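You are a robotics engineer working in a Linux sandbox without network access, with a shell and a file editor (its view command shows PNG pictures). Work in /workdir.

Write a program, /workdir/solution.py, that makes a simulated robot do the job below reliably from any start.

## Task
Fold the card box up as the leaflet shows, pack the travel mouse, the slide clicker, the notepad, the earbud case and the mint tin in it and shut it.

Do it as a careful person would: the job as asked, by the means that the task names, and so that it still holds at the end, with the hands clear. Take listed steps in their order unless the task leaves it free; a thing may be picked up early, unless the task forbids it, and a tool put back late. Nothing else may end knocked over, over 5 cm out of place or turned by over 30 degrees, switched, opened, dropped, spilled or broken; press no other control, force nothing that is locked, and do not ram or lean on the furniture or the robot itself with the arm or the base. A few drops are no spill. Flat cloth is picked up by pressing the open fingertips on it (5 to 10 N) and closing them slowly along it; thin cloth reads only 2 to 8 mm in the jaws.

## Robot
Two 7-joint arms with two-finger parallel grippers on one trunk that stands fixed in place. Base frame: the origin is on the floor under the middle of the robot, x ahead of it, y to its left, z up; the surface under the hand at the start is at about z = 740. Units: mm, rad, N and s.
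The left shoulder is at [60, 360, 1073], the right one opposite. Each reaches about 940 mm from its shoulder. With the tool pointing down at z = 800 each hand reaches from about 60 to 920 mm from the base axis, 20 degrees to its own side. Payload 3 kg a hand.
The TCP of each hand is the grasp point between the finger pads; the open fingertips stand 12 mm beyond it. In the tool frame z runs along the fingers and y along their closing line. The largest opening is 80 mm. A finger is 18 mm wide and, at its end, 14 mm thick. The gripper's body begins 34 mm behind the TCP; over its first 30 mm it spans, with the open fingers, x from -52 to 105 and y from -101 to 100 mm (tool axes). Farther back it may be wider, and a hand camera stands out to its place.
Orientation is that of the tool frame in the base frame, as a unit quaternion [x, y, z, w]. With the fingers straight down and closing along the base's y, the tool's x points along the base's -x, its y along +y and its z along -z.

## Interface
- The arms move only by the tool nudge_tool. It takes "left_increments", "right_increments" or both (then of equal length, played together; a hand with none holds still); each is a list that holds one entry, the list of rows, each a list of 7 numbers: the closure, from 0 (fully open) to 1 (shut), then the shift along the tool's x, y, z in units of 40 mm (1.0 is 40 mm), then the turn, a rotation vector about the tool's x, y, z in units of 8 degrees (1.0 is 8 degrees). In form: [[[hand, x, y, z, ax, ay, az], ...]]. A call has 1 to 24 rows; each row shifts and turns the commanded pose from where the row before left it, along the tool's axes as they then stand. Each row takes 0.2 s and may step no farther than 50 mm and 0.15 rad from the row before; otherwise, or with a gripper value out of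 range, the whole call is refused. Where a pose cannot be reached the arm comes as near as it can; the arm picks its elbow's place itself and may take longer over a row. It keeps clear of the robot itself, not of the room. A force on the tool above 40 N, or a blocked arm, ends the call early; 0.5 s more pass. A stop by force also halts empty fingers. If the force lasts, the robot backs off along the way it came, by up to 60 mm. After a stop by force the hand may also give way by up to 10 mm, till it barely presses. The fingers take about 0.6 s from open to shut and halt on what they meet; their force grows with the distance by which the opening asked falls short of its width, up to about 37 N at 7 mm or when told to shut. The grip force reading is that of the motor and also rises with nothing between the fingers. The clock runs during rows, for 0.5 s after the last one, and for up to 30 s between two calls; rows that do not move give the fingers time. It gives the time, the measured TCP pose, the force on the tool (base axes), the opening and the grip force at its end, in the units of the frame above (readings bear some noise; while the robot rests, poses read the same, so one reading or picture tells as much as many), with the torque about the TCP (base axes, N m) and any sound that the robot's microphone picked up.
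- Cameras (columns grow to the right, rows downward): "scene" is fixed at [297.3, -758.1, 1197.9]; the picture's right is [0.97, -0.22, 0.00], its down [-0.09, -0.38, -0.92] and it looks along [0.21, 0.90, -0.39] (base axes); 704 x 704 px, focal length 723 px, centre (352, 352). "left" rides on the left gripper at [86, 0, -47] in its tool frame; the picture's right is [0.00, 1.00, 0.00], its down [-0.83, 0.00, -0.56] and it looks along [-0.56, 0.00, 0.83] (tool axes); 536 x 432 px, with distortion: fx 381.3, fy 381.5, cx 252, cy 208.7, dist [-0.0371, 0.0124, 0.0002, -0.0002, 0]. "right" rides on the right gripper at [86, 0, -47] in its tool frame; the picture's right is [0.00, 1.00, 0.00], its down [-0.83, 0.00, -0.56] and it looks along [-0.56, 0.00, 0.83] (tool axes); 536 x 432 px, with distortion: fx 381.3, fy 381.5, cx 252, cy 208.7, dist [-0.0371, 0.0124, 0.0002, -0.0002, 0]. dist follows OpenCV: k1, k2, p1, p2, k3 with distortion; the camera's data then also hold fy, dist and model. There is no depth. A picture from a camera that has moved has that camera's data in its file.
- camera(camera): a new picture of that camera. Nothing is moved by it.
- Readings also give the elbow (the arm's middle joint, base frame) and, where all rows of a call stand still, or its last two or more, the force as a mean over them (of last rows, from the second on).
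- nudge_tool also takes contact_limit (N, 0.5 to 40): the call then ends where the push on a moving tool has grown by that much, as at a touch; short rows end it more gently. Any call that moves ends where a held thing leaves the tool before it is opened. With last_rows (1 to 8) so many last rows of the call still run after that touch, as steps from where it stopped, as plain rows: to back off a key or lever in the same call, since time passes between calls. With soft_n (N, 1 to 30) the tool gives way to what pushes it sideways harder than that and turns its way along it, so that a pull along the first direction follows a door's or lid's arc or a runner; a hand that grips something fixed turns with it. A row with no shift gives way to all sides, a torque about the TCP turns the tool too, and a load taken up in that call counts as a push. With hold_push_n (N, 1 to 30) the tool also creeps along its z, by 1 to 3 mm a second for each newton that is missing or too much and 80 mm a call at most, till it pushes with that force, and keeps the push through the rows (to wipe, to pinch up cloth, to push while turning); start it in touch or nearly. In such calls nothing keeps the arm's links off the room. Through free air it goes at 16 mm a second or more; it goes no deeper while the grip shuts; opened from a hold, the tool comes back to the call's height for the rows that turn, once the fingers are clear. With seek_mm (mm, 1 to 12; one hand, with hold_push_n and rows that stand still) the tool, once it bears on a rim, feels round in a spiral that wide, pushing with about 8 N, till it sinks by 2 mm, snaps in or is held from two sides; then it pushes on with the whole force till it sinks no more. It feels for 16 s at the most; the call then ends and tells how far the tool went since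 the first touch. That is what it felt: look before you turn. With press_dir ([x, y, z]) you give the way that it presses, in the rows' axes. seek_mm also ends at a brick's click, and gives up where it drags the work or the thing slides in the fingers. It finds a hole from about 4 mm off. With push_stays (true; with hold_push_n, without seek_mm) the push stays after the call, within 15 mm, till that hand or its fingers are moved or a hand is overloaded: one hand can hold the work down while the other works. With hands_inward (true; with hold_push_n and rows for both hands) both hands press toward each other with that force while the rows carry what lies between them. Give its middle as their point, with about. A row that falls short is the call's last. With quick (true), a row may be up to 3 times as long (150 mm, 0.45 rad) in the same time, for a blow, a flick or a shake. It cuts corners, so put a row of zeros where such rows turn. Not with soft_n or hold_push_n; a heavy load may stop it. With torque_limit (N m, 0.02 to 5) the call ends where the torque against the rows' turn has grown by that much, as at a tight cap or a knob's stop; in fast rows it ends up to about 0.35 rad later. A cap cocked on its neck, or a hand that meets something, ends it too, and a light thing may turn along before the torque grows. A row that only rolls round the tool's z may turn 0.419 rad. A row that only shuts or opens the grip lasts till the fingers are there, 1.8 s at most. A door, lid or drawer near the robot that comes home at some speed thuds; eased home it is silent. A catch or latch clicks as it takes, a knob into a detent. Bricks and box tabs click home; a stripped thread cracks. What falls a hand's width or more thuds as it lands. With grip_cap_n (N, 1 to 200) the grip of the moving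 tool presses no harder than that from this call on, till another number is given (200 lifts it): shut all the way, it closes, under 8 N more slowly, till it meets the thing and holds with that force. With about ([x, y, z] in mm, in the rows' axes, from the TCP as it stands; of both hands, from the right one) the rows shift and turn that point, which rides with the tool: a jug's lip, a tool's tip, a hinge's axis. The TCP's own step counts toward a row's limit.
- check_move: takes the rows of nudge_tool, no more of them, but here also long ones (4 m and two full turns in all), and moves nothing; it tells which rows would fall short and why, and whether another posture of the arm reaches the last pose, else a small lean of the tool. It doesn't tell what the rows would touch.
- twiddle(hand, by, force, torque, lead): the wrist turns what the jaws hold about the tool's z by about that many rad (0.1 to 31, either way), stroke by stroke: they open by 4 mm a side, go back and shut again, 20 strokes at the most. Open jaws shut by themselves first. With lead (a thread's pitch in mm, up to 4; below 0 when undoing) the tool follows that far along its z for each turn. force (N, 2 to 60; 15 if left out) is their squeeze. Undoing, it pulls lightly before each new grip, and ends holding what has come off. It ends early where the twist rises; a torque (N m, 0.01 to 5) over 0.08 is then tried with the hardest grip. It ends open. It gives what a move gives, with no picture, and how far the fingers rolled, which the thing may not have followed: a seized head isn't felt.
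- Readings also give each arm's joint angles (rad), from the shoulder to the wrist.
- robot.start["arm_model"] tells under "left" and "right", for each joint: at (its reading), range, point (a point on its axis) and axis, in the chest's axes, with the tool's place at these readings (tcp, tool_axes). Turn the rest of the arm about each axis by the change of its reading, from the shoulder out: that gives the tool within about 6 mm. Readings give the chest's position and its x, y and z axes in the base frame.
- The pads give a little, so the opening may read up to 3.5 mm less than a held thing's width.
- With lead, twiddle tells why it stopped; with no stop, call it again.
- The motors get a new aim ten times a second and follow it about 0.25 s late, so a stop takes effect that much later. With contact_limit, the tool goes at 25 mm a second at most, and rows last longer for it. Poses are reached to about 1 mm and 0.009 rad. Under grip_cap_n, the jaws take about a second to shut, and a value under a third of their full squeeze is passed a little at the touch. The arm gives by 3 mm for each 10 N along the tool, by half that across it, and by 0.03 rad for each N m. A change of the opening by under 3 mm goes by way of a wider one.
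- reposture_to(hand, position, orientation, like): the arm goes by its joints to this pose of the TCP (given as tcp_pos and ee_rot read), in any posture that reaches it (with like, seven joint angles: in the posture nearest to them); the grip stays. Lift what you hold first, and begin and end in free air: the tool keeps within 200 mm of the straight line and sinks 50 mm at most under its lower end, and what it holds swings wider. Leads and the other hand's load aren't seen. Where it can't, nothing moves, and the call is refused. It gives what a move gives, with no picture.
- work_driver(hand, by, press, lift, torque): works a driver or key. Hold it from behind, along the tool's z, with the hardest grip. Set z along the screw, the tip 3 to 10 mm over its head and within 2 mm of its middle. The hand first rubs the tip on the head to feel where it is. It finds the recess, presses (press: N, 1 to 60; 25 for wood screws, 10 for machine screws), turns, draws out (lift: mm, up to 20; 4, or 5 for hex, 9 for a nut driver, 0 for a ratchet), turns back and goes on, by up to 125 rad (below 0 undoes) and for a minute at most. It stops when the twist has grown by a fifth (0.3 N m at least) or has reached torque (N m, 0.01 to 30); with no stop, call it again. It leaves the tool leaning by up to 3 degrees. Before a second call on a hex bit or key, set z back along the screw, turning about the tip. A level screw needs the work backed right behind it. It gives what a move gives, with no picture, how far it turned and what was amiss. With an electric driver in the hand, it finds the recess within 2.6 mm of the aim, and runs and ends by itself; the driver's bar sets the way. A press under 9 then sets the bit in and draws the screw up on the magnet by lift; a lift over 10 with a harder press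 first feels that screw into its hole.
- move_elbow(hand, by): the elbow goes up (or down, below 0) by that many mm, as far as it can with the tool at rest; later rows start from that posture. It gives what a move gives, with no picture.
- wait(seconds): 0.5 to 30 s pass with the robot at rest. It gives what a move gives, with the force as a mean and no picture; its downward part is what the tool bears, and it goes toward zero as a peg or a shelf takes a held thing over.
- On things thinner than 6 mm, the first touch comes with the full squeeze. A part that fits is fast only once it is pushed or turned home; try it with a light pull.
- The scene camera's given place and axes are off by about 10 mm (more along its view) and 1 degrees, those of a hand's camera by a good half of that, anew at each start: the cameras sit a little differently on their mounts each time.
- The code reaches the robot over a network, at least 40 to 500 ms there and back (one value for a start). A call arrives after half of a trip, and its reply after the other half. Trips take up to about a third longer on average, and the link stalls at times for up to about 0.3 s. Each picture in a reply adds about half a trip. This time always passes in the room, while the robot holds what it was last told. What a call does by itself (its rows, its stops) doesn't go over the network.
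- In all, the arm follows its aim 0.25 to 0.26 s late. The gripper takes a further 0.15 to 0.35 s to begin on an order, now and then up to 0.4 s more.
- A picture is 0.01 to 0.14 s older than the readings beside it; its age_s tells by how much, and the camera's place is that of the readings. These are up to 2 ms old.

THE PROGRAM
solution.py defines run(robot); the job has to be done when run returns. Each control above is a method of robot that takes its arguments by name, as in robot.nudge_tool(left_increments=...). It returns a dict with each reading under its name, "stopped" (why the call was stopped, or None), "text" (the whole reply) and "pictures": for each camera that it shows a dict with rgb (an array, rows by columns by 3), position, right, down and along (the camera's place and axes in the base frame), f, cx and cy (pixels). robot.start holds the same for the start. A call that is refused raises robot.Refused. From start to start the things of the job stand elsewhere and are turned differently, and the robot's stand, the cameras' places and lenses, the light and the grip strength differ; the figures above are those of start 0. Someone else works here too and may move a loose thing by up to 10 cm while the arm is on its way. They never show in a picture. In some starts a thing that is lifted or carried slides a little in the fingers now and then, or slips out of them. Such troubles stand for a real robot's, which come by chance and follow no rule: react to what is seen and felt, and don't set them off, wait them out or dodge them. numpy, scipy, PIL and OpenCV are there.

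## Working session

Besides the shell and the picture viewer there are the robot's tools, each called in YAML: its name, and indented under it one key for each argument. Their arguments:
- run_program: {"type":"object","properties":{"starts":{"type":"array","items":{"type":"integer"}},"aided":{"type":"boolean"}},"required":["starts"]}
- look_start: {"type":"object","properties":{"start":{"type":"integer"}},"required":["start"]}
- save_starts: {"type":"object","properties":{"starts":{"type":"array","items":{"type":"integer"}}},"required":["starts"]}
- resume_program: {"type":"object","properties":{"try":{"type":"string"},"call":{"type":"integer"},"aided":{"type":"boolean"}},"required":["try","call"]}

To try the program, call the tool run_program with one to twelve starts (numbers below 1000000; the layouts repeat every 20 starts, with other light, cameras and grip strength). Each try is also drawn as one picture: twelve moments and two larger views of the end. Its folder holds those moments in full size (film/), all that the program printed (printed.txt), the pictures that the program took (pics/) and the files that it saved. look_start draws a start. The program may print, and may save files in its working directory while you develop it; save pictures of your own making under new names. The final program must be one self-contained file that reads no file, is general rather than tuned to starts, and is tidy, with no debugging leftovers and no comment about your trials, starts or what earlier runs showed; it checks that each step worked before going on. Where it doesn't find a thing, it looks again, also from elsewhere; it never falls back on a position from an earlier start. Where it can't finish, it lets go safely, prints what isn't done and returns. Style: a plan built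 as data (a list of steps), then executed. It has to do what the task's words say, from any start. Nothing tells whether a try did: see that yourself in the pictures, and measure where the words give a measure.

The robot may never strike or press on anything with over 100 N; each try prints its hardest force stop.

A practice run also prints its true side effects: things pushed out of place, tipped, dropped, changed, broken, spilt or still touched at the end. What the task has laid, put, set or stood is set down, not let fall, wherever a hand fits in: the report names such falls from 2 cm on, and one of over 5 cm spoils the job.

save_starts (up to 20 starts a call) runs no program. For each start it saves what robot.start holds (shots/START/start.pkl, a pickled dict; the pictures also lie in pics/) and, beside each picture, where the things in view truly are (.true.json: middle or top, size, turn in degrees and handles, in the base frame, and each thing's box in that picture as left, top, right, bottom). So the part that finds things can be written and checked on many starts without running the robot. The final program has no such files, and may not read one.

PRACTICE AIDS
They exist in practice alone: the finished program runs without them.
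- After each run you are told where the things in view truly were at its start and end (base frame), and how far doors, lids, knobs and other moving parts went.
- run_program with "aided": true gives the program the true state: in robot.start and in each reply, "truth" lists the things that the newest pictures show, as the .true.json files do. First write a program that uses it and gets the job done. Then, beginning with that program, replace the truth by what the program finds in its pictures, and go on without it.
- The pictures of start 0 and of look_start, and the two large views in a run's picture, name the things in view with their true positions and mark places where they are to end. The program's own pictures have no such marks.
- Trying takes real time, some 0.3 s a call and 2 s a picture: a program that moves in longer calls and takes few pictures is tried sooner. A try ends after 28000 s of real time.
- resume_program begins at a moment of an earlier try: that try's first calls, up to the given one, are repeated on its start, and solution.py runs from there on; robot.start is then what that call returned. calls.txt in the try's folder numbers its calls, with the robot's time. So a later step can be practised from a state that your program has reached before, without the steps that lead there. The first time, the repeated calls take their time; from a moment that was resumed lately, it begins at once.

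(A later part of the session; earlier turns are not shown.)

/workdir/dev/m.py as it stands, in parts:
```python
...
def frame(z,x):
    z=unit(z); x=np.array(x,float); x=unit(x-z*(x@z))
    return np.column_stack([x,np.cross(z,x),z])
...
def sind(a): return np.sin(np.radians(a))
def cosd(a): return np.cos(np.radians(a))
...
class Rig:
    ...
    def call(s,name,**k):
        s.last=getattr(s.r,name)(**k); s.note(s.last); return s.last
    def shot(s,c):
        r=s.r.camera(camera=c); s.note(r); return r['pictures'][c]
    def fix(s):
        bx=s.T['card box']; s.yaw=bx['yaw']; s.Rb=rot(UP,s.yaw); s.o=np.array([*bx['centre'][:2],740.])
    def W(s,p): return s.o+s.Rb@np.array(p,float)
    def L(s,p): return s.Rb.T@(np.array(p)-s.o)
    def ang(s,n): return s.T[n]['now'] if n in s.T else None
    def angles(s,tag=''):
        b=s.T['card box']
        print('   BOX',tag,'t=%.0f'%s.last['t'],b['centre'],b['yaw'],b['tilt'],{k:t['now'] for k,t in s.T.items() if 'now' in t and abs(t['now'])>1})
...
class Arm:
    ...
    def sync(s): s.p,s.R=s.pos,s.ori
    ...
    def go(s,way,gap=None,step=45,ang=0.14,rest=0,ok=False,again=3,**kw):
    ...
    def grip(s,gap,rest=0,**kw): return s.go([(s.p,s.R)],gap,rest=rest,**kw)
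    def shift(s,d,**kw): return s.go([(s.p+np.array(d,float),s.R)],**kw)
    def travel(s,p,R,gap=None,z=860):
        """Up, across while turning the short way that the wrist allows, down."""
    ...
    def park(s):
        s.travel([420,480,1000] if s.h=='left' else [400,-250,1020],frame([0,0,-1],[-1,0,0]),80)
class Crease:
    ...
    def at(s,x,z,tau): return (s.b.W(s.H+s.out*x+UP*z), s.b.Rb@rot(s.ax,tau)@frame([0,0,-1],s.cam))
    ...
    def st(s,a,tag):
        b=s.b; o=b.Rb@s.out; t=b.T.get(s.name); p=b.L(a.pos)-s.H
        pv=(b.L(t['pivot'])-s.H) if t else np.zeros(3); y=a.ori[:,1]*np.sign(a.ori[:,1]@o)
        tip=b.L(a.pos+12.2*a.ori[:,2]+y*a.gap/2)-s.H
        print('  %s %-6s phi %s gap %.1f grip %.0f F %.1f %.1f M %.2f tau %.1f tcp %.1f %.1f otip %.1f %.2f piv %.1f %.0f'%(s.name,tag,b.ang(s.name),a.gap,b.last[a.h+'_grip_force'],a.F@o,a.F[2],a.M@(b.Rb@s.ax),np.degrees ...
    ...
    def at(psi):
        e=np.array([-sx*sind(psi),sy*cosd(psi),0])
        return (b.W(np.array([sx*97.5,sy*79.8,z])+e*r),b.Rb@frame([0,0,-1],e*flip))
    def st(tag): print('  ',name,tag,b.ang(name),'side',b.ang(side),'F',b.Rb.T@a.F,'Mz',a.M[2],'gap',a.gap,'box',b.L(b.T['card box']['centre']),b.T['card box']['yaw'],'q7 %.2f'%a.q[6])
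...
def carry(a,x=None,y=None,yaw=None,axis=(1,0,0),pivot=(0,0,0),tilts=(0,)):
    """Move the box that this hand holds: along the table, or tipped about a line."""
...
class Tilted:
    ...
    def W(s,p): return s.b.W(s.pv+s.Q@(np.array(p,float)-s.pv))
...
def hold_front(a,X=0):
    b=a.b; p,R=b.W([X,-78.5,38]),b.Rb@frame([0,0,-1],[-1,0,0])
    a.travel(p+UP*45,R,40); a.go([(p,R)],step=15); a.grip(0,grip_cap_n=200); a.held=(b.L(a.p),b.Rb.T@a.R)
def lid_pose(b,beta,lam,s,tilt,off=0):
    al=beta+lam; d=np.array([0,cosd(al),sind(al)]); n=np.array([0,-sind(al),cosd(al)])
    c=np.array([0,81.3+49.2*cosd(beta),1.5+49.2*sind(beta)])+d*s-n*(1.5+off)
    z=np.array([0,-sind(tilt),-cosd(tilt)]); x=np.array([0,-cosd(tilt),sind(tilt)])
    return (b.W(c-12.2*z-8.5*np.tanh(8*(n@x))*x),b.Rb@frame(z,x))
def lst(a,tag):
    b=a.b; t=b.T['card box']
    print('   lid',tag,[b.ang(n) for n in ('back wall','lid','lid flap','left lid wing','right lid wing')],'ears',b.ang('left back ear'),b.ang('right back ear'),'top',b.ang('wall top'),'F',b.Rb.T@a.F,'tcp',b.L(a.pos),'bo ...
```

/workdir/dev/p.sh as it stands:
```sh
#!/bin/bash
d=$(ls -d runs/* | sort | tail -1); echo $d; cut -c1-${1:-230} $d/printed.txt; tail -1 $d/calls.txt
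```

```bash
cd /workdir; cat >> dev/m.py <<'EOF'
def otip(c,x,z,tau,g):
    """Pose that puts the inner corner of the outer fingertip at (x, z)."""
    return (*c.at(x-cosd(tau)*g/2-12.2*sind(tau),z-sind(tau)*g/2+12.2*cosd(tau),tau),g)
EOF
cat > dev/e.py <<'EOF'
def run(robot):
    b=Rig(robot); L,R=b.arm['left'],b.arm['right']
    try:
        b.shot('scene'); b.fix(); edge=405
        c=Crease(b,'lid flap',(0,283),(0,1),(-1,0),40); c.st(L,'start')
        L.go([otip(c,-15,8,20,20),otip(c,-15,7,10,36),otip(c,-15,6,0,50)],step=6,rest=2,grip_cap_n=200,ok=True); c.st(L,'open')
        for z in (3,0,-3):
            L.go([otip(c,-17,z,0,50)],step=3,rest=2,ok=True); c.st(L,'z%d'%z)
        b.call('wait',seconds=2)
        L.go([otip(c,-17,8,0,50),otip(c,-12,16,0,50),otip(c,0,22,0,50),otip(c,10,24,0,50)],step=6,rest=2,ok=True); c.st(L,'SET')
        L.shift(UP*45); b.shot('scene'); b.fix(); b.angles()
        hold_front(R); carry(R,edge+125,100,0); carry(R,pivot=(0,-83,0),tilts=(5,9,13)); b.angles('pitched')
        z=np.array([0,-sind(60),-cosd(60)]); Rl=frame(z,[0,-1,0]); tip=lambda y,h:(b.W([0,y,h])-12.2*z,Rl)
        L.travel(*tip(330,100),80); b.shot('scene'); lst(L,'above')
        L.go([tip(330,30)],step=15); lst(L,'down'); b.shot('scene')
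        for y in (300,285,275,268):
            L.go([tip(y,30)],step=15); lst(L,y); b.shot('scene')
    except Stop: b.angles('STOP')
EOF
cat dev/m.py dev/e.py > solution.py
```

```text
(no output)
```

resume_program:
  try: "038_start10"
  call: 274
  aided: true

```text
start 10: the program ran to its end; ended at 519 s after 26 calls; force stops 1, the hardest at 47 N; side effects: desk box front is still touched; desk box inner is still touched; picture: runs/040_start10/film.png
truly, at the start (base frame, mm): card box middle [549.0, 168.0, 741.0], turned 8.0 degrees; travel mouse middle [509.0, -123.0, 754.0], turned 71.0 degrees; card box inside top [548.0, 170.0, 743.0], turned 8.0 degrees; slide clicker middle [582.0, -250.0, 749.0], turned 136.0 degrees; notepad middle [680.0, -200.0, 750.0], turned -14.0 degrees; earbud case middle [647.0, -71.0, 751.0], turned 41.0 degrees; mint tin middle [770.0, -204.0, 749.0], turned 34.0 degrees; blue bag roll middle [505.0, -375.0, 822.0], turned -90.0 degrees; black bag roll middle [600.0, -375.0, 822.0], turned -90.0 degrees; green bag roll middle [695.0, -375.0, 822.0], turned -90.0 degrees; rod middle [600.0, -463.0, 760.0], turned -90.0 degrees; card box right side middle [668.0, 185.0, 741.0], turned to 0.0 degrees (shut 90.0, open 0.0); card box back wall middle [533.0, 273.0, 741.0], turned to -0.0 degrees (shut 90.0, open 0.0); card box front wall middle [564.0, 63.0, 741.0], turned to -0.0 degrees (shut 90.0, open 0.0); card box right back ear middle [653.0, 290.0, 741.0], turned to 0.0 degrees (shut 90.0, open 0.0); card box right front ear middle [684.0, 79.0, 741.0], turned to -0.0 degrees (shut 90.0, open 0.0)
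truly, at the end (base frame, mm): card box middle [531.0, 97.0, 759.0], turned 0.0 degrees; travel mouse middle [510.0, -119.0, 754.0], turned 77.0 degrees; card box inside top [531.0, 98.0, 761.0], turned 0.0 degrees; slide clicker middle [582.0, -250.0, 749.0], turned 136.0 degrees; earbud case middle [655.0, -87.0, 751.0], turned 58.0 degrees; mint tin middle [770.0, -204.0, 749.0], turned 34.0 degrees; card box wall top middle [531.0, 10.0, 791.0], turned to 79.3 degrees (shut 90.0, open 0.0); card box inner wall middle [531.0, 18.0, 768.0], turned to 101.1 degrees (shut 90.0, open 0.0); card box front wall middle [531.0, 12.0, 765.0], turned to 89.6 degrees (shut 90.0, open 0.0); card box lid flap middle [531.0, 382.0, 825.0], turned to 65.7 degrees (shut 90.0, open 0.0); card box lid middle [531.0, 301.0, 795.0], turned to -1.9 degrees (shut 90.0, open 0.0); card box left lid wing middle [441.0, 301.0, 814.0], turned to 95.6 degrees (shut 90.0, open 0.0); card box left side middle [434.0, 92.0, 783.0], turned to 89.0 degrees (shut 90.0, open 0.0); card box right side middle [628.0, 91.0, 783.0], turned to 89.0 degrees (shut 90.0, open 0.0); card box right lid wing middle [625.0, 301.0, 814.0], turned to 82.8 degrees (shut 90.0, open 0.0); card box left back ear middle [461.0, 172.0, 800.0], turned to 82.2 degrees (shut 90.0, open 0.0)
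truly, parts that move: card box right side turns from 90 (shut) to 0 (open) degrees: 0 at the start, 0 to 89.1 on the way, 89 at the end; card box back wall turns from 90 (shut) to 0 (open) degrees: -0 at the start, -2.9 to 4.7 on the way, -2 at the end; card box front wall turns from 90 (shut) to 0 (open) degrees: -0 at the start, -0 to 89.9 on the way, 89.6 at the end; card box right back ear turns from 90 (shut) to 0 (open) degrees: 0 at the start, 0 to 82.5 on the way, 82.1 at the end; card box right front ear turns from 90 (shut) to 0 (open) degrees: -0 at the start, -0 to -0 on the way, -0 at the end; card box right lid wing turns from 90 (shut) to 0 (open) degrees: 60.5 at the start, 50.2 to 142.6 on the way, 82.8 at the end; card box wall top turns from 90 (shut) to 0 (open) degrees: 82.6 at the start, 79.3 to 82.6 on the way, 79.3 at the end; card box inner wall turns from 90 (shut) to 0 (open) degrees: 96.5 at the start, 96.5 to 101.1 on the way, 101.1 at the end
  lid flap start  phi 146.3 gap 13.7 grip 14 F 5.7 34.8 M 0.62 tau 21.9 tcp -25.3 21.4 otip -14.4 12.64 piv 1.0 1
  ! left stopped in row 2 (left hand): the force on the tool passed its limit a  err [ 1.3 13.7  5.2]
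  lid flap open   phi 136.7 gap 14.5 grip 1 F 0.4 1.4 M -0.01 tau 21.2 tcp -26.3 23.4 otip -15.1 14.65 piv -3.0 1
  lid flap z3     phi 82.7 gap 48.9 grip 0 F 2.1 6.6 M -0.14 tau -0.1 tcp -41.8 15.0 otip -17.4 2.75 piv -34.0 1
  lid flap z0     phi 82.7 gap 49.0 grip 0 F 2.5 12.3 M -0.35 tau -0.5 tcp -41.8 14.7 otip -17.4 2.30 piv -34.0 1
  lid flap z-3    phi 82.7 gap 49.6 grip 0 F 1.5 19.6 M -0.55 tau -0.8 tcp -41.5 14.3 otip -16.9 1.75 piv -34.0 1
  lid flap SET    phi 82.7 gap 49.6 grip 0 F -0.1 -0.1 M -0.02 tau 0.2 tcp -14.0 32.8 otip 10.8 20.70 piv -34.0 1
   BOX  t=497 [528.0, -5.0, 742.0] 0.0 0 {'lid flap': 82.7, 'wall top': 80.4, 'inner wall': 98.6, 'front wall': 89.5, 'left lid wing': 95.6, 'right lid wing': 82.9, 'left side': 89.0, 'right side': 89.0, 'left back ear': 82.2, 'right back ear': 82.1}
   BOX pitched t=507 [531.0, 97.0, 759.0] 0.0 12 {'lid flap': 82.6, 'wall top': 79.4, 'inner wall': 101.0, 'front wall': 89.6, 'left lid wing': 95.6, 'right lid wing': 82.9, 'left side': 89.0, 'right side': 89.0, 'back wall': -2.0, 'left back ear': 82.2, 'right back ear': 82.1}
   lid above [-2.0, -1.9, 65.7, 95.6, 82.9] ears 82.2 82.1 top 79.4 F [ 0.3 -0.1  0.2] tcp [ -1.3 343.4 107.3] box [ 1. -3. 19.] 0.0 12 
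   lid down [-2.0, -1.9, 65.7, 95.6, 82.8] ears 82.2 82.1 top 79.4 F [ 0.3 -0.2 -0.4] tcp [  0.5 339.4  36.6] box [ 1. -3. 19.] 0.0 12 
   lid 300 [-2.0, -1.9, 65.7, 95.6, 82.8] ears 82.2 82.1 top 79.4 F [-0.8 -0.4  0.5] tcp [  0.5 309.9  35.7] box [ 1. -3. 19.] 0.0 12 
   lid 285 [-2.0, -1.9, 65.7, 95.6, 82.8] ears 82.2 82.1 top 79.3 F [ 0.4 -1.1 -0.5] tcp [  0.6 294.8  35.5] box [ 1. -3. 19.] 0.0 12 
   lid 275 [-2.0, -1.9, 65.7, 95.6, 82.8] ears 82.2 82.1 top 79.3 F [-0.1 -0.4 -0.4] tcp [  0.3 284.4  35. ] box [ 1. -3. 19.] 0.0 12 
   lid 268 [-2.0, -1.9, 65.7, 95.6, 82.8] ears 82.2 82.1 top 79.3 F [-0.1  0.1 -0.1] tcp [  1.1 276.9  35. ] box [ 1. -3. 19.] 0.0 12
```

```bash
cd /workdir; dev/p.sh
```

```text
runs/040_start10
  lid flap start  phi 146.3 gap 13.7 grip 14 F 5.7 34.8 M 0.62 tau 21.9 tcp -25.3 21.4 otip -14.4 12.64 piv 1.0 1
  ! left stopped in row 2 (left hand): the force on the tool passed its limit a  err [ 1.3 13.7  5.2]
  lid flap open   phi 136.7 gap 14.5 grip 1 F 0.4 1.4 M -0.01 tau 21.2 tcp -26.3 23.4 otip -15.1 14.65 piv -3.0 1
  lid flap z3     phi 82.7 gap 48.9 grip 0 F 2.1 6.6 M -0.14 tau -0.1 tcp -41.8 15.0 otip -17.4 2.75 piv -34.0 1
  lid flap z0     phi 82.7 gap 49.0 grip 0 F 2.5 12.3 M -0.35 tau -0.5 tcp -41.8 14.7 otip -17.4 2.30 piv -34.0 1
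  lid flap z-3    phi 82.7 gap 49.6 grip 0 F 1.5 19.6 M -0.55 tau -0.8 tcp -41.5 14.3 otip -16.9 1.75 piv -34.0 1
  lid flap SET    phi 82.7 gap 49.6 grip 0 F -0.1 -0.1 M -0.02 tau 0.2 tcp -14.0 32.8 otip 10.8 20.70 piv -34.0 1
   BOX  t=497 [528.0, -5.0, 742.0] 0.0 0 {'lid flap': 82.7, 'wall top': 80.4, 'inner wall': 98.6, 'front wall': 89.5, 'left lid wing': 95.6, 'right lid wing': 82.9, 'left side': 89.0, 'right side': 89.0, 'left back ear': 82.2, 'ri
   BOX pitched t=507 [531.0, 97.0, 759.0] 0.0 12 {'lid flap': 82.6, 'wall top': 79.4, 'inner wall': 101.0, 'front wall': 89.6, 'left lid wing': 95.6, 'right lid wing': 82.9, 'left side': 89.0, 'right side': 89.0, 'back wall': -2.0
   lid above [-2.0, -1.9, 65.7, 95.6, 82.9] ears 82.2 82.1 top 79.4 F [ 0.3 -0.1  0.2] tcp [ -1.3 343.4 107.3] box [ 1. -3. 19.] 0.0 12 
   lid down [-2.0, -1.9, 65.7, 95.6, 82.8] ears 82.2 82.1 top 79.4 F [ 0.3 -0.2 -0.4] tcp [  0.5 339.4  36.6] box [ 1. -3. 19.] 0.0 12 
   lid 300 [-2.0, -1.9, 65.7, 95.6, 82.8] ears 82.2 82.1 top 79.4 F [-0.8 -0.4  0.5] tcp [  0.5 309.9  35.7] box [ 1. -3. 19.] 0.0 12 
   lid 285 [-2.0, -1.9, 65.7, 95.6, 82.8] ears 82.2 82.1 top 79.3 F [ 0.4 -1.1 -0.5] tcp [  0.6 294.8  35.5] box [ 1. -3. 19.] 0.0 12 
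   lid 275 [-2.0, -1.9, 65.7, 95.6, 82.8] ears 82.2 82.1 top 79.3 F [-0.1 -0.4 -0.4] tcp [  0.3 284.4  35. ] box [ 1. -3. 19.] 0.0 12 
   lid 268 [-2.0, -1.9, 65.7, 95.6, 82.8] ears 82.2 82.1 top 79.3 F [-0.1  0.1 -0.1] tcp [  1.1 276.9  35. ] box [ 1. -3. 19.] 0.0 12 
300 519.2 s camera
```

```bash
cd /workdir; sed -n 262,281p runs/038_start10/calls.txt | tr '\n' ';'; cat > dev/e.py <<'EOF'
def run(robot):
    b=Rig(robot); L,R=b.arm['left'],b.arm['right']
    try:
        b.shot('scene'); b.fix(); edge=405
        c=Crease(b,'lid flap',(0,283),(0,1),(-1,0),40); c.st(L,'start')
        L.sync(); L.gap_aim=0; L.grip(0,1,grip_cap_n=3); c.st(L,'cap')
        rc=20
        for f in (130,138,146,154,162,168):
            tau=np.interp(f,[124,168],[33,18]); g=3+(40-rc)*sind(f-90-tau)
            x,z=rc*cosd(f)+1.5*sind(f),1.5+rc*sind(f)-1.5*cosd(f)
            L.go([otip(c,x,z-5,tau,g)[:2]],step=3,rest=2,ok=True); c.st(L,f); print(x,z,g)
        b.call('wait',seconds=3)
        way=[]
        for f in (160,150,140,130,120,110,100):
            tau=min(np.interp(f,[124,168],[33,18]),f-90); g=3+(40-rc)*sind(f-90-tau)
            way.append(otip(c,rc*cosd(f)+1.5*sind(f),1.5+rc*sind(f)-1.5*cosd(f)-1,tau,g)[:2])
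        L.go(way,step=6,rest=1,ok=True); c.st(L,'back'); L.grip(30,grip_cap_n=200); c.st(L,'SET')
        L.shift(UP*45); b.shot('scene'); b.fix(); b.angles()
        hold_front(R); carry(R,edge+125,100,0); carry(R,pivot=(0,-83,0),tilts=(5,9,13)); b.angles('pitched')
        z=np.array([0,-sind(60),-cosd(60)]); Rl=frame(z,[0,-1,0]); tip=lambda y,h:(b.W([0,y,h])-12.2*z,Rl)
        L.travel(*tip(330,100),80,z=920); b.shot('scene'); lst(L,'above')
        L.go([tip(330,33),tip(262,33)],step=15); lst(L,'under')
        L.go([tip(262,48)],step=15); carry(R,pivot=(0,-83,0),tilts=(8,4,0)); lst(L,'lowered')
        for al in ((25,35,45),(55,65,75),(85,95,105)):
            L.go([lid_pose(b,a*.8,a*.2,np.interp(a,[25,60],[140,128]),60) for a in al],step=20,rest=1); lst(L,al[-1])
        b.shot('scene')
    except Stop: b.angles('STOP')
EOF
cat dev/m.py dev/e.py > solution.py
```

```text
262 462.3 s nudge_tool;263 465.0 s wait;264 466.1 s nudge_tool;265 467.6 s nudge_tool;266 471.2 s nudge_tool;267 472.7 s nudge_tool;268 473.6 s nudge_tool;269 475.2 s nudge_tool;270 478.2 s nudge_tool;271 479.3 s nudge_tool;272 481.0 s nudge_tool;273 482.6 s nudge_tool;274 484.1 s nudge_tool;275 492.9 s wait;276 494.6 s nudge_tool;277 496.3 s nudge_tool;278 497.7 s nudge_tool;279 498.6 s nudge_tool;280 498.8 s camera;
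```

resume_program:
  try: "038_start10"
  call: 270
  aided: true

```text
start 10: the program ran to its end; ended at 524 s after 27 calls; force stops 1, the hardest at 44 N; side effects: desk box front is still touched; desk box inner is still touched; desk box lid is still touched; picture: runs/041_start10/film.png
truly, at the start (base frame, mm): card box middle [549.0, 168.0, 741.0], turned 8.0 degrees; travel mouse middle [509.0, -123.0, 754.0], turned 71.0 degrees; card box inside top [548.0, 170.0, 743.0], turned 8.0 degrees; slide clicker middle [582.0, -250.0, 749.0], turned 136.0 degrees; notepad middle [680.0, -200.0, 750.0], turned -14.0 degrees; earbud case middle [647.0, -71.0, 751.0], turned 41.0 degrees; mint tin middle [770.0, -204.0, 749.0], turned 34.0 degrees; blue bag roll middle [505.0, -375.0, 822.0], turned -90.0 degrees; black bag roll middle [600.0, -375.0, 822.0], turned -90.0 degrees; green bag roll middle [695.0, -375.0, 822.0], turned -90.0 degrees; rod middle [600.0, -463.0, 760.0], turned -90.0 degrees; card box right side middle [668.0, 185.0, 741.0], turned to 0.0 degrees (shut 90.0, open 0.0); card box back wall middle [533.0, 273.0, 741.0], turned to -0.0 degrees (shut 90.0, open 0.0); card box front wall middle [564.0, 63.0, 741.0], turned to -0.0 degrees (shut 90.0, open 0.0); card box right back ear middle [653.0, 290.0, 741.0], turned to 0.0 degrees (shut 90.0, open 0.0); card box right front ear middle [684.0, 79.0, 741.0], turned to -0.0 degrees (shut 90.0, open 0.0)
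truly, at the end (base frame, mm): card box middle [532.0, 100.0, 742.0], turned 0.0 degrees; travel mouse middle [509.0, -123.0, 754.0], turned 71.0 degrees; card box inside top [532.0, 101.0, 744.0], turned 0.0 degrees; slide clicker middle [582.0, -250.0, 749.0], turned 136.0 degrees; earbud case middle [655.0, -82.0, 751.0], turned 52.0 degrees; card box inner wall middle [532.0, 24.0, 768.0], turned to 100.7 degrees (shut 90.0, open 0.0); card box front wall middle [532.0, 18.0, 766.0], turned to 90.1 degrees (shut 90.0, open 0.0); card box wall top middle [532.0, 21.0, 791.0], turned to 79.7 degrees (shut 90.0, open 0.0); card box lid middle [532.0, 162.0, 866.0], turned to 12.9 degrees (shut 90.0, open 0.0); card box lid flap middle [532.0, 123.0, 939.0], turned to 78.9 degrees (shut 90.0, open 0.0); card box left lid wing middle [442.0, 143.0, 865.0], turned to 95.6 degrees (shut 90.0, open 0.0); card box right lid wing middle [626.0, 143.0, 865.0], turned to 82.9 degrees (shut 90.0, open 0.0); card box left side middle [435.0, 99.0, 767.0], turned to 88.8 degrees (shut 90.0, open 0.0); card box right side middle [629.0, 99.0, 767.0], turned to 88.8 degrees (shut 90.0, open 0.0); card box back wall middle [532.0, 181.0, 768.0], turned to 90.5 degrees (shut 90.0, open 0.0); card box left back ear middle [462.0, 178.0, 768.0], turned to 90.0 degrees (shut 90.0, open 0.0)
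truly, parts that move: card box right side turns from 90 (shut) to 0 (open) degrees: 0 at the start, 0 to 89.1 on the way, 88.8 at the end; card box back wall turns from 90 (shut) to 0 (open) degrees: -0 at the start, -2.9 to 90.5 on the way, 90.5 at the end; card box front wall turns from 90 (shut) to 0 (open) degrees: -0 at the start, -0 to 90.5 on the way, 90.1 at the end; card box right back ear turns from 90 (shut) to 0 (open) degrees: 0 at the start, 0 to 82.5 on the way, 82.1 at the end; card box right front ear turns from 90 (shut) to 0 (open) degrees: -0 at the start, -0 to -0 on the way, -0 at the end; card box right lid wing turns from 90 (shut) to 0 (open) degrees: 60.5 at the start, 50.2 to 142.6 on the way, 82.9 at the end; card box wall top turns from 90 (shut) to 0 (open) degrees: 82.6 at the start, 79.7 to 82.6 on the way, 79.7 at the end; card box inner wall turns from 90 (shut) to 0 (open) degrees: 96.5 at the start, 96.5 to 100.7 on the way, 100.7 at the end
 -18.2 21.7 otip -9.2 12.91 piv 1.0 1
-11.70668552905232 17.78507027690937 6.144359599626156
  lid flap 138    phi 136.0 gap 8.1 grip 6 F 10.5 29.9 M 0.39 tau 28.2 tcp -19.9 21.3 otip -10.6 12.47 piv 0.0 1
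-13.859200600009594 15.997329365393258 9.765800473774148
  lid flap 146    phi 137.9 gap 9.6 grip 6 F 13.4 36.1 M 0.51 tau 25.8 tcp -21.4 20.8 otip -11.8 11.90 piv -1.0 1
-15.74196209589471 13.9274144282475 13.150767259214081
  ! left stopped in row 2 (left hand): the force on the tool passed its limit a  err [1.2 7.8 6.6]
  lid flap 154    phi 107.7 gap 8.2 grip 1 F -0.4 4.0 M -0.10 tau 25.1 tcp -21.7 21.3 otip -12.8 11.99 piv -14.0 1
-17.318324205799723 11.615614005230297 16.180950682860434
  lid flap 162    phi 112.7 gap 3.0 grip 13 F 6.6 24.7 M 0.22 tau 20.7 tcp -30.5 19.8 otip -24.8 8.92 piv -23.0 1
-18.557604834340648 9.10692466194168 18.750441641052433
  lid flap 168    phi 112.5 gap 3.6 grip 14 F 10.4 28.2 M 0.32 tau 18.6 tcp -30.5 19.5 otip -24.9 8.52 piv -23.0 1
-19.251084478449474 7.125455217455895 20.32050807568877
  lid flap back   phi 96.2 gap 2.6 grip 11 F 0.3 -1.0 M -0.02 tau 10.0 tcp -6.2 32.0 otip -2.8 20.21 piv -3.0 12
  lid flap SET    phi 79.2 gap 29.7 grip 0 F 0.1 0.1 M 0.00 tau 10.0 tcp -6.3 32.0 otip 10.4 22.56 piv -2.0 1
   BOX  t=498 [531.0, 27.0, 742.0] 0.0 0 {'lid flap': 79.2, 'wall top': 80.4, 'inner wall': 98.6, 'front wall': 89.5, 'left lid wing': 95.6, 'right lid wing': 82.9, 'left side': 89.0, 'right side': 89.0}
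   BOX pitched t=507 [530.0, 97.0, 758.0] 0.0 12 {'lid flap': 79.1, 'wall top': 80.1, 'inner wall': 100.3, 'front wall': 89.6, 'left lid wing': 95.6, 'right lid wing': 82.9, 'left side': 89.0, 'right side': 89.0, 'back wall': -1.9}
   lid above [-1.9, -0.8, 79.1, 95.6, 82.9] ears 82.2 82.1 top 79.9 F [0.1 0.8 0.2] tcp [ -1.3 344.4 106.1] box [ 1. -4. 18.] 0.0 12 
   lid under [-1.9, -0.8, 79.1, 95.6, 82.9] ears 82.2 82.1 top 79.9 F [-0.3  0.7  0.5] tcp [  1.  268.4  38.7] box [ 1. -3. 18.] 0.0 12 
   lid lowered [10.7, 8.6, 79.0, 95.6, 82.9] ears 82.2 82.1 top 79.9 F [ 0.2 -0.6 -0.4] tcp [  0.2 269.4  53.3] box [ 2. -1.  3.] 0.0 1 
   lid 45 [30.0, 15.5, 78.9, 95.6, 82.9] ears 82.8 82.1 top 79.9 F [1.  0.9 0.1] tcp [  1.  228.1 121.6] box [2. 0. 3.] 0.0 1 
   lid 75 [61.4, 13.5, 78.9, 95.6, 82.9] ears 87.2 82.1 top 79.9 F [ 0.7  0.3 -0.7] tcp [  1.7 150.3 166.3] box [2. 0. 3.] 0.0 1 
   lid 105 [90.5, 13.0, 78.9, 95.6, 82.9] ears 90.0 82.1 top 79.7 F [-0.1  1.5 -0.6] tcp [  0.2  66.7 172.2] box [2. 0. 2.] 0.0 0
```

```bash
cd /workdir; sed -n 278,290p runs/041_start10/calls.txt | tr '\n' ';'; cat >> dev/m.py <<'EOF'
def push_over(a,c,top,hold,f0=50,r=27,gap=50):
    """Push a raised flap over with the sides of both fingertips."""
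    b=a.b; R=b.Rb@frame([0,0,-1],-c.out)
    P=lambda x,z:(b.W(c.H+c.out*(x+8.5)+UP*(z+12.2)),R)
    arc=lambda f,pen:P(r*cosd(f)+1.5*sind(f),1.5+r*sind(f)-1.5*cosd(f)-pen)
    def st(tag): print('   push',tag,b.ang(c.name),'F',b.Rb.T@a.F,'tcp',b.L(a.pos)-c.H,'piv',b.L(b.T[c.name]['pivot'])-c.H,'lid',b.ang('lid'),b.ang('back wall'))
    x0=c.len*cosd(f0)+10
    a.travel(*P(x0,70),gap); a.go([P(x0,24)],step=15); a.go([arc(90,0)],step=6,rest=1); st(90)
    pen=lambda f:np.interp(f,[90,170],[1,6])
    for lo,hi in ((90,120),(120,145),(145,top)):
        a.go([arc(f,pen(f)) for f in np.linspace(lo,hi,5)[1:]],rest=2,ok=True); st(hi)
    b.call('wait',seconds=hold); st('held')
    a.go([arc(f,pen(f)-2) for f in np.linspace(top,90,9)[1:]]+[P(12,30)],rest=2,ok=True); st('SET')
EOF
cat > dev/e.py <<'EOF'
def run(robot):
    b=Rig(robot); L,R=b.arm['left'],b.arm['right']
    try:
        b.shot('scene'); b.fix(); edge=405
        c=Crease(b,'lid flap',(0,283),(0,1),(-1,0),40)
        hold_front(R); carry(R,edge+125,100,0); b.shot('scene'); b.fix()
        push_over(L,c,160,2,f0=75); b.shot('scene')
        push_over(L,c,170,2,f0=80); b.shot('scene'); L.shift(UP*60)
        carry(R,pivot=(0,-83,0),tilts=(5,9,13)); b.angles('pitched')
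        z=np.array([0,-sind(60),-cosd(60)]); Rl=frame(z,[0,-1,0]); tip=lambda y,h:(b.W([0,y,h])-12.2*z,Rl)
        L.travel(*tip(330,100),80,z=920); b.shot('scene'); lst(L,'above')
        L.go([tip(330,33),tip(262,33)],step=15); lst(L,'under')
        L.go([tip(262,48)],step=15); carry(R,pivot=(0,-83,0),tilts=(8,4,0)); lst(L,'lowered')
        for al in ((25,35,45),(55,65,75),(85,95,105)):
            L.go([lid_pose(b,a*.8,a*.2,np.interp(a,[25,60],[140,128]),60) for a in al],step=20,rest=1); lst(L,al[-1])
        b.shot('scene')
    except Stop: b.angles('STOP')
EOF
cat dev/m.py dev/e.py > solution.py
```

```text
278 489.1 s nudge_tool;279 492.9 s wait;280 495.8 s nudge_tool;281 497.1 s nudge_tool;282 498.1 s nudge_tool;283 498.3 s camera;284 499.9 s nudge_tool;285 501.4 s nudge_tool;286 502.7 s nudge_tool;287 505.1 s nudge_tool;288 506.8 s nudge_tool;289 511.6 s nudge_tool;290 511.9 s camera;
```

resume_program:
  try: "041_start10"
  call: 283
  aided: true

```text
start 10: the program ran to its end; ended at 559 s after 35 calls; force stops 1, the hardest at 44 N; side effects: desk box front is still touched; desk box inner is still touched; desk box lid is still touched; picture: runs/042_start10/film.png
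truly, at the start (base frame, mm): card box middle [549.0, 168.0, 741.0], turned 8.0 degrees; travel mouse middle [509.0, -123.0, 754.0], turned 71.0 degrees; card box inside top [548.0, 170.0, 743.0], turned 8.0 degrees; slide clicker middle [582.0, -250.0, 749.0], turned 136.0 degrees; notepad middle [680.0, -200.0, 750.0], turned -14.0 degrees; earbud case middle [647.0, -71.0, 751.0], turned 41.0 degrees; mint tin middle [770.0, -204.0, 749.0], turned 34.0 degrees; blue bag roll middle [505.0, -375.0, 822.0], turned -90.0 degrees; black bag roll middle [600.0, -375.0, 822.0], turned -90.0 degrees; green bag roll middle [695.0, -375.0, 822.0], turned -90.0 degrees; rod middle [600.0, -463.0, 760.0], turned -90.0 degrees; card box right side middle [668.0, 185.0, 741.0], turned to 0.0 degrees (shut 90.0, open 0.0); card box back wall middle [533.0, 273.0, 741.0], turned to -0.0 degrees (shut 90.0, open 0.0); card box front wall middle [564.0, 63.0, 741.0], turned to -0.0 degrees (shut 90.0, open 0.0); card box right back ear middle [653.0, 290.0, 741.0], turned to 0.0 degrees (shut 90.0, open 0.0); card box right front ear middle [684.0, 79.0, 741.0], turned to -0.0 degrees (shut 90.0, open 0.0)
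truly, at the end (base frame, mm): card box middle [531.0, 99.0, 742.0], turned 0.0 degrees; travel mouse middle [509.0, -123.0, 754.0], turned 71.0 degrees; card box inside top [531.0, 101.0, 744.0], turned 0.0 degrees; slide clicker middle [582.0, -250.0, 749.0], turned 136.0 degrees; earbud case middle [655.0, -82.0, 751.0], turned 52.0 degrees; card box inner wall middle [531.0, 24.0, 768.0], turned to 102.1 degrees (shut 90.0, open 0.0); card box front wall middle [531.0, 18.0, 766.0], turned to 90.1 degrees (shut 90.0, open 0.0); card box wall top middle [531.0, 21.0, 791.0], turned to 78.3 degrees (shut 90.0, open 0.0); card box lid middle [531.0, 165.0, 868.0], turned to 10.4 degrees (shut 90.0, open 0.0); card box lid flap middle [531.0, 131.0, 934.0], turned to 102.1 degrees (shut 90.0, open 0.0); card box left lid wing middle [441.0, 146.0, 867.0], turned to 95.6 degrees (shut 90.0, open 0.0); card box right lid wing middle [625.0, 145.0, 867.0], turned to 82.8 degrees (shut 90.0, open 0.0); card box left side middle [434.0, 99.0, 767.0], turned to 88.8 degrees (shut 90.0, open 0.0); card box right side middle [628.0, 99.0, 767.0], turned to 88.8 degrees (shut 90.0, open 0.0); card box back wall middle [531.0, 181.0, 768.0], turned to 90.5 degrees (shut 90.0, open 0.0); card box right back ear middle [600.0, 177.0, 769.0], turned to 90.0 degrees (shut 90.0, open 0.0)
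truly, parts that move: card box right side turns from 90 (shut) to 0 (open) degrees: 0 at the start, 0 to 89.1 on the way, 88.8 at the end; card box back wall turns from 90 (shut) to 0 (open) degrees: -0 at the start, -1.8 to 90.5 on the way, 90.5 at the end; card box front wall turns from 90 (shut) to 0 (open) degrees: -0 at the start, -0 to 90.5 on the way, 90.1 at the end; card box right back ear turns from 90 (shut) to 0 (open) degrees: 0 at the start, 0 to 90 on the way, 90 at the end; card box right front ear turns from 90 (shut) to 0 (open) degrees: -0 at the start, -0 to -0 on the way, -0 at the end; card box lid flap turns from 90 (shut) to 0 (open) degrees: 123.9 at the start, 79.1 to 172 on the way, 102.1 at the end; card box wall top turns from 90 (shut) to 0 (open) degrees: 80.4 at the start, 78.3 to 80.4 on the way, 78.3 at the end; card box inner wall turns from 90 (shut) to 0 (open) degrees: 98.6 at the start, 98.6 to 102.1 on the way, 102.1 at the end
   push 90 89.8 F [-0.3  1.   0.2] tcp [ 1.9 11.  41.3] piv [0. 0. 2.] lid 0.3 0.1
   push 120 123.0 F [-0.1  2.3  1.9] tcp [ 1.9 -3.4 35.4] piv [-1.  0.  1.] lid -0.0 0.1
   push 145 150.4 F [0.2 2.6 2.5] tcp [  2.1 -12.1  27.5] piv [-1.  0.  1.] lid -0.0 0.1
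   push 160 168.0 F [0.8 3.1 2.4] tcp [  1.5 -16.3  20.7] piv [-1.  0.  1.] lid -0.0 0.2
   push held 168.4 F [0.1 2.2 2.8] tcp [  1.6 -16.3  20.5] piv [-1.  0.  1.] lid -0.0 0.2
   push SET 97.5 F [0.  0.2 0.2] tcp [ 1.  20.6 42.7] piv [-1.  1.  2.] lid 0.0 0.2
   push 90 97.5 F [0.1 0.1 0.2] tcp [-0.3 10.9 41.1] piv [-1.  1.  2.] lid -0.0 0.2
   push 120 122.3 F [-0.1  1.2  0.9] tcp [ 0.7 -2.7 35.4] piv [-1.  0.  1.] lid -0.0 0.2
   push 145 151.7 F [-0.4  1.5  1.5] tcp [  0.5 -12.5  26.9] piv [0. 0. 1.] lid -0.0 0.1
   push 170 172.0 F [0.4 3.9 8.1] tcp [  0.5 -16.1  18.7] piv [-1.  0.  1.] lid -0.0 0.1
   push held 172.0 F [0.2 3.7 8. ] tcp [  0.5 -16.2  18.7] piv [-1.  0.  1.] lid -0.0 0.1
   push SET 102.2 F [ 0.1  0.  -0.3] tcp [ 0.8 21.1 43.9] piv [-1.  1.  1.] lid -0.0 0.1
   BOX pitched t=544 [531.0, 97.0, 759.0] 0.0 12 {'wall top': 78.6, 'lid flap': 102.1, 'inner wall': 101.8, 'front wall': 89.7, 'left side': 89.0, 'right side': 89.0, 'left lid wing': 95.6, 'right lid wing': 82.9, 'left back ear': 82.2}
   lid above [0.1, -0.7, 102.1, 95.6, 82.9] ears 82.2 None top 78.5 F [-0.1  0.8 -0.5] tcp [ -0.3 336.  105.5] box [ 1. -3. 18.] 0.0 12 
   lid under [-1.8, -0.7, 102.1, 95.6, 82.9] ears 82.2 None top 78.5 F [ 0.3 -0.5 -0.5] tcp [  0.  274.4  38.3] box [ 1. -3. 18.] 0.0 12 
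   lid lowered [-1.8, 8.3, 102.1, 95.6, 82.9] ears 82.2 None top 78.5 F [-0.6 -0.1 -0.7] tcp [  0.9 274.7  53.7] box [1. 0. 3.] 0.0 1 
   lid 45 [28.8, 14.8, 102.1, 95.6, 82.9] ears 82.2 None top 78.5 F [-0.4  0.8 -0.4] tcp [ -1.3 233.4 121.7] box [1. 0. 4.] 0.0 1 
   lid 75 [60.0, 11.8, 102.1, 95.6, 82.9] ears 82.2 None top 78.5 F [0.1 0.3 0.4] tcp [ -0.7 157.5 164.8] box [1. 0. 3.] 0.0 1 
   lid 105 [90.5, 10.4, 102.1, 95.6, 82.8] ears 82.2 None top 78.3 F [0.1 0.6 0. ] tcp [  0.8  71.6 172.9] box [ 1. -1.  3.] 0.0 1
```

```bash
cd /workdir; dev/p.sh
```

```text
runs/042_start10
   push 90 89.8 F [-0.3  1.   0.2] tcp [ 1.9 11.  41.3] piv [0. 0. 2.] lid 0.3 0.1
   push 120 123.0 F [-0.1  2.3  1.9] tcp [ 1.9 -3.4 35.4] piv [-1.  0.  1.] lid -0.0 0.1
   push 145 150.4 F [0.2 2.6 2.5] tcp [  2.1 -12.1  27.5] piv [-1.  0.  1.] lid -0.0 0.1
   push 160 168.0 F [0.8 3.1 2.4] tcp [  1.5 -16.3  20.7] piv [-1.  0.  1.] lid -0.0 0.2
   push held 168.4 F [0.1 2.2 2.8] tcp [  1.6 -16.3  20.5] piv [-1.  0.  1.] lid -0.0 0.2
   push SET 97.5 F [0.  0.2 0.2] tcp [ 1.  20.6 42.7] piv [-1.  1.  2.] lid 0.0 0.2
   push 90 97.5 F [0.1 0.1 0.2] tcp [-0.3 10.9 41.1] piv [-1.  1.  2.] lid -0.0 0.2
   push 120 122.3 F [-0.1  1.2  0.9] tcp [ 0.7 -2.7 35.4] piv [-1.  0.  1.] lid -0.0 0.2
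   push 145 151.7 F [-0.4  1.5  1.5] tcp [  0.5 -12.5  26.9] piv [0. 0. 1.] lid -0.0 0.1
   push 170 172.0 F [0.4 3.9 8.1] tcp [  0.5 -16.1  18.7] piv [-1.  0.  1.] lid -0.0 0.1
   push held 172.0 F [0.2 3.7 8. ] tcp [  0.5 -16.2  18.7] piv [-1.  0.  1.] lid -0.0 0.1
   push SET 102.2 F [ 0.1  0.  -0.3] tcp [ 0.8 21.1 43.9] piv [-1.  1.  1.] lid -0.0 0.1
   BOX pitched t=544 [531.0, 97.0, 759.0] 0.0 12 {'wall top': 78.6, 'lid flap': 102.1, 'inner wall': 101.8, 'front wall': 89.7, 'left side': 89.0, 'right side': 89.0, 'left lid wing': 95.6, 'right lid wing': 82.9, 'left back ear':
   lid above [0.1, -0.7, 102.1, 95.6, 82.9] ears 82.2 None top 78.5 F [-0.1  0.8 -0.5] tcp [ -0.3 336.  105.5] box [ 1. -3. 18.] 0.0 12 
   lid under [-1.8, -0.7, 102.1, 95.6, 82.9] ears 82.2 None top 78.5 F [ 0.3 -0.5 -0.5] tcp [  0.  274.4  38.3] box [ 1. -3. 18.] 0.0 12 
   lid lowered [-1.8, 8.3, 102.1, 95.6, 82.9] ears 82.2 None top 78.5 F [-0.6 -0.1 -0.7] tcp [  0.9 274.7  53.7] box [1. 0. 3.] 0.0 1 
   lid 45 [28.8, 14.8, 102.1, 95.6, 82.9] ears 82.2 None top 78.5 F [-0.4  0.8 -0.4] tcp [ -1.3 233.4 121.7] box [1. 0. 4.] 0.0 1 
   lid 75 [60.0, 11.8, 102.1, 95.6, 82.9] ears 82.2 None top 78.5 F [0.1 0.3 0.4] tcp [ -0.7 157.5 164.8] box [1. 0. 3.] 0.0 1 
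   lid 105 [90.5, 10.4, 102.1, 95.6, 82.8] ears 82.2 None top 78.3 F [0.1 0.6 0. ] tcp [  0.8  71.6 172.9] box [ 1. -1.  3.] 0.0 1 
318 559.3 s camera
```

```bash
cd /workdir; cat > dev/e.py <<'EOF'
def run(robot):
    b=Rig(robot); L,R=b.arm['left'],b.arm['right']
    try:
        b.shot('scene'); b.fix(); edge=405
        R.grip(40); R.shift(UP*50); R.shift([0,-150,0]); R.park(); b.shot('scene'); lst(L,'alone')
        for lam in (20,30,40,50,60,70,76,82,86,90,92):
            L.go([lid_pose(b,90,lam,128,min(60,90-lam) if lam<90 else 0)],step=15,rest=2); lst(L,lam)
            if lam in (50,76,86,92): b.shot('scene')
        b.call('wait',seconds=3); lst(L,'held')
        L.shift(UP*15,rest=3); lst(L,'off'); L.shift(UP*60,rest=3); lst(L,'free'); b.call('wait',seconds=10); b.shot('scene'); lst(L,'later')
    except Stop: b.angles('STOP')
EOF
cat dev/m.py dev/e.py > solution.py
```

```text
(no output)
```

resume_program:
  try: "042_start10"
  call: 318
  aided: true

```text
start 10: the program ran to its end; ended at 602 s after 26 calls; force stops 0; side effects: desk box lid is still touched; picture: runs/043_start10/film.png
truly, at the start (base frame, mm): card box middle [549.0, 168.0, 741.0], turned 8.0 degrees; travel mouse middle [509.0, -123.0, 754.0], turned 71.0 degrees; card box inside top [548.0, 170.0, 743.0], turned 8.0 degrees; slide clicker middle [582.0, -250.0, 749.0], turned 136.0 degrees; notepad middle [680.0, -200.0, 750.0], turned -14.0 degrees; earbud case middle [647.0, -71.0, 751.0], turned 41.0 degrees; mint tin middle [770.0, -204.0, 749.0], turned 34.0 degrees; blue bag roll middle [505.0, -375.0, 822.0], turned -90.0 degrees; black bag roll middle [600.0, -375.0, 822.0], turned -90.0 degrees; green bag roll middle [695.0, -375.0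, 822.0], turned -90.0 degrees; rod middle [600.0, -463.0, 760.0], turned -90.0 degrees; card box right side middle [668.0, 185.0, 741.0], turned to 0.0 degrees (shut 90.0, open 0.0); card box back wall middle [533.0, 273.0, 741.0], turned to -0.0 degrees (shut 90.0, open 0.0); card box front wall middle [564.0, 63.0, 741.0], turned to -0.0 degrees (shut 90.0, open 0.0); card box right back ear middle [653.0, 290.0, 741.0], turned to 0.0 degrees (shut 90.0, open 0.0); card box right front ear middle [684.0, 79.0, 741.0], turned to -0.0 degrees (shut 90.0, open 0.0)
truly, at the end (base frame, mm): card box middle [523.0, -201.0, 741.0], turned 1.0 degrees; travel mouse middle [513.0, -311.0, 754.0], turned 94.0 degrees; card box inside top [523.0, -199.0, 743.0], turned 1.0 degrees; slide clicker middle [588.0, -322.0, 749.0], turned 123.0 degrees; notepad middle [680.0, -200.0, 750.0], turned -14.0 degrees; earbud case middle [658.0, -90.0, 751.0], turned 65.0 degrees; mint tin middle [770.0, -204.0, 749.0], turned 34.0 degrees; card box lid flap middle [519.0, 24.0, 880.0], turned to 102.6 degrees (shut 90.0, open 0.0); card box lid middle [520.0, -21.0, 819.0], turned to 0.2 degrees (shut 90.0, open 0.0); card box right lid wing middle [614.0, -28.0, 836.0], turned to 82.8 degrees (shut 90.0, open 0.0); card box left lid wing middle [430.0, -32.0, 836.0], turned to 95.5 degrees (shut 90.0, open 0.0); card box back wall middle [521.0, -100.0, 757.0], turned to 38.3 degrees (shut 90.0, open 0.0); card box right back ear middle [591.0, -118.0, 767.0], turned to 84.4 degrees (shut 90.0, open 0.0); card box left back ear middle [452.0, -121.0, 767.0], turned to 84.4 degrees (shut 90.0, open 0.0); blue bag roll middle [505.0, -375.0, 822.0], turned -90.0 degrees; card box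 left side middle [426.0, -203.0, 766.0], turned to 88.7 degrees (shut 90.0, open 0.0)
truly, parts that move: card box right side turns from 90 (shut) to 0 (open) degrees: 0 at the start, 0 to 89 on the way, 88.7 at the end; card box back wall turns from 90 (shut) to 0 (open) degrees: -0 at the start, -0 to 90.5 on the way, 38.3 at the end; card box front wall turns from 90 (shut) to 0 (open) degrees: -0 at the start, -0 to 90.5 on the way, 89.6 at the end; card box right back ear turns from 90 (shut) to 0 (open) degrees: 0 at the start, 0 to 90 on the way, 84.4 at the end; card box right front ear turns from 90 (shut) to 0 (open) degrees: -0 at the start, -0 to -0 on the way, -0 at the end; card box wall top turns from 90 (shut) to 0 (open) degrees: 80.4 at the start, 77.2 to 80.4 on the way, 77.2 at the end; card box lid flap turns from 90 (shut) to 0 (open) degrees: 79.2 at the start, 79.1 to 172 on the way, 102.6 at the end; card box inner wall turns from 90 (shut) to 0 (open) degrees: 98.6 at the start, 98.6 to 102.1 on the way, 101.7 at the end
   lid alone [55.7, 1.7, 98.9, 95.6, 82.8] ears 86.6 86.6 top 77.2 F [-0.4  0.5  0.6] tcp [  0.   72.8 172.8] box [  -2. -118.    7.] 0.0 4 
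   lid 20 [57.9, 2.2, 98.9, 95.6, 82.8] ears 86.8 86.8 top 77.2 F [-0.1 -0.1  0.3] tcp [  0.1  53.4 170.4] box [  -3. -121.    8.] 0.0 5 
   lid 30 [58.6, 2.3, 98.9, 95.6, 82.8] ears 86.9 86.9 top 77.2 F [ 0.2 -0.  -0.5] tcp [  0.6  28.9 168.9] box [  -4. -136.   10.] 0.0 6 
   lid 40 [58.9, 2.4, 98.9, 95.6, 82.8] ears 86.9 86.9 top 77.2 F [0.3 0.2 0.1] tcp [  0.9   9.1 158.3] box [  -4. -168.    4.] 0.0 2 
   lid 50 [59.0, 2.7, 98.9, 95.6, 82.8] ears 86.9 86.9 top 77.2 F [ 0.3  0.2 -0.1] tcp [  1.5  -8.8 144.1] box [  -6. -184.    2.] 0.0 0 
   lid 60 [60.5, 3.1, 98.9, 95.6, 82.8] ears 87.1 87.1 top 77.2 F [-0.1  0.5 -0.2] tcp [  1.5 -23.8 126.7] box [  -6. -190.    2.] 1.0 0 
   lid 70 [62.6, 3.3, 98.9, 95.6, 82.8] ears 87.3 87.3 top 77.2 F [ 0.2  0.1 -0.3] tcp [  0.2 -34.9 107.1] box [  -7. -196.    2.] 2.0 0 
   lid 76 [62.5, 4.2, 118.1, 95.6, 82.8] ears 87.3 87.3 top 77.2 F [-0.1  0.2  1. ] tcp [ -0.2 -40.2  95.4] box [  -6. -207.    1.] 3.0 0 
   lid 82 [54.5, 3.4, 132.4, 95.6, 82.8] ears 86.5 86.5 top 77.2 F [-0.   0.8  1.4] tcp [  0.7 -43.   81.7] box [  -3. -246.    1.] 3.0 0 
   lid 86 [49.7, 2.7, 140.2, 95.6, 82.8] ears 86.0 86.0 top 77.2 F [-0.1  0.7  1.1] tcp [  0.6 -45.3  73. ] box [  -3. -269.    1.] 3.0 0 
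   lid 90 [44.6, 1.6, 145.2, 95.6, 82.8] ears 85.3 85.3 top 77.2 F [0.1 0.6 0.8] tcp [ -0.4 -46.   64. ] box [  -6. -290.    1.] 2.0 0 
   lid 92 [42.4, 1.2, 145.3, 95.6, 82.8] ears 85.0 85.0 top 77.2 F [0.2 0.3 0.5] tcp [ -0.5 -48.   59.4] box [  -6. -298.    1.] 2.0 0 
   lid held [42.5, 1.2, 145.1, 95.6, 82.8] ears 85.0 85.0 top 77.2 F [0.1 0.4 0.8] tcp [ -0.6 -48.1  59.6] box [  -6. -298.    1.] 2.0 0 
   lid off [41.9, 0.6, 121.4, 95.6, 82.8] ears 84.9 84.9 top 77.2 F [0.3 0.7 1. ] tcp [ -0.7 -47.9  73.4] box [  -8. -299.    1.] 1.0 0 
   lid free [38.3, 0.2, 102.6, 95.6, 82.8] ears 84.4 84.4 top 77.2 F [-0.2  0.5  0.8] tcp [ -1.  -49.  133.1] box [  -8. -300.    1.] 1.0 0 
   lid later [38.3, 0.2, 102.6, 95.5, 82.8] ears 84.4 84.4 top 77.2 F [-0.   0.2  0. ] tcp [ -1.  -48.9 133. ] box [  -8. -300.    1.] 1.0 0
```

```bash
cd /workdir; dev/p.sh
```

```text
runs/043_start10
   lid alone [55.7, 1.7, 98.9, 95.6, 82.8] ears 86.6 86.6 top 77.2 F [-0.4  0.5  0.6] tcp [  0.   72.8 172.8] box [  -2. -118.    7.] 0.0 4 
   lid 20 [57.9, 2.2, 98.9, 95.6, 82.8] ears 86.8 86.8 top 77.2 F [-0.1 -0.1  0.3] tcp [  0.1  53.4 170.4] box [  -3. -121.    8.] 0.0 5 
   lid 30 [58.6, 2.3, 98.9, 95.6, 82.8] ears 86.9 86.9 top 77.2 F [ 0.2 -0.  -0.5] tcp [  0.6  28.9 168.9] box [  -4. -136.   10.] 0.0 6 
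   lid 40 [58.9, 2.4, 98.9, 95.6, 82.8] ears 86.9 86.9 top 77.2 F [0.3 0.2 0.1] tcp [  0.9   9.1 158.3] box [  -4. -168.    4.] 0.0 2 
   lid 50 [59.0, 2.7, 98.9, 95.6, 82.8] ears 86.9 86.9 top 77.2 F [ 0.3  0.2 -0.1] tcp [  1.5  -8.8 144.1] box [  -6. -184.    2.] 0.0 0 
   lid 60 [60.5, 3.1, 98.9, 95.6, 82.8] ears 87.1 87.1 top 77.2 F [-0.1  0.5 -0.2] tcp [  1.5 -23.8 126.7] box [  -6. -190.    2.] 1.0 0 
   lid 70 [62.6, 3.3, 98.9, 95.6, 82.8] ears 87.3 87.3 top 77.2 F [ 0.2  0.1 -0.3] tcp [  0.2 -34.9 107.1] box [  -7. -196.    2.] 2.0 0 
   lid 76 [62.5, 4.2, 118.1, 95.6, 82.8] ears 87.3 87.3 top 77.2 F [-0.1  0.2  1. ] tcp [ -0.2 -40.2  95.4] box [  -6. -207.    1.] 3.0 0 
   lid 82 [54.5, 3.4, 132.4, 95.6, 82.8] ears 86.5 86.5 top 77.2 F [-0.   0.8  1.4] tcp [  0.7 -43.   81.7] box [  -3. -246.    1.] 3.0 0 
   lid 86 [49.7, 2.7, 140.2, 95.6, 82.8] ears 86.0 86.0 top 77.2 F [-0.1  0.7  1.1] tcp [  0.6 -45.3  73. ] box [  -3. -269.    1.] 3.0 0 
   lid 90 [44.6, 1.6, 145.2, 95.6, 82.8] ears 85.3 85.3 top 77.2 F [0.1 0.6 0.8] tcp [ -0.4 -46.   64. ] box [  -6. -290.    1.] 2.0 0 
   lid 92 [42.4, 1.2, 145.3, 95.6, 82.8] ears 85.0 85.0 top 77.2 F [0.2 0.3 0.5] tcp [ -0.5 -48.   59.4] box [  -6. -298.    1.] 2.0 0 
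   lid held [42.5, 1.2, 145.1, 95.6, 82.8] ears 85.0 85.0 top 77.2 F [0.1 0.4 0.8] tcp [ -0.6 -48.1  59.6] box [  -6. -298.    1.] 2.0 0 
   lid off [41.9, 0.6, 121.4, 95.6, 82.8] ears 84.9 84.9 top 77.2 F [0.3 0.7 1. ] tcp [ -0.7 -47.9  73.4] box [  -8. -299.    1.] 1.0 0 
   lid free [38.3, 0.2, 102.6, 95.6, 82.8] ears 84.4 84.4 top 77.2 F [-0.2  0.5  0.8] tcp [ -1.  -49.  133.1] box [  -8. -300.    1.] 1.0 0 
   lid later [38.3, 0.2, 102.6, 95.5, 82.8] ears 84.4 84.4 top 77.2 F [-0.   0.2  0. ] tcp [ -1.  -48.9 133. ] box [  -8. -300.    1.] 1.0 0 
344 601.8 s camera
```

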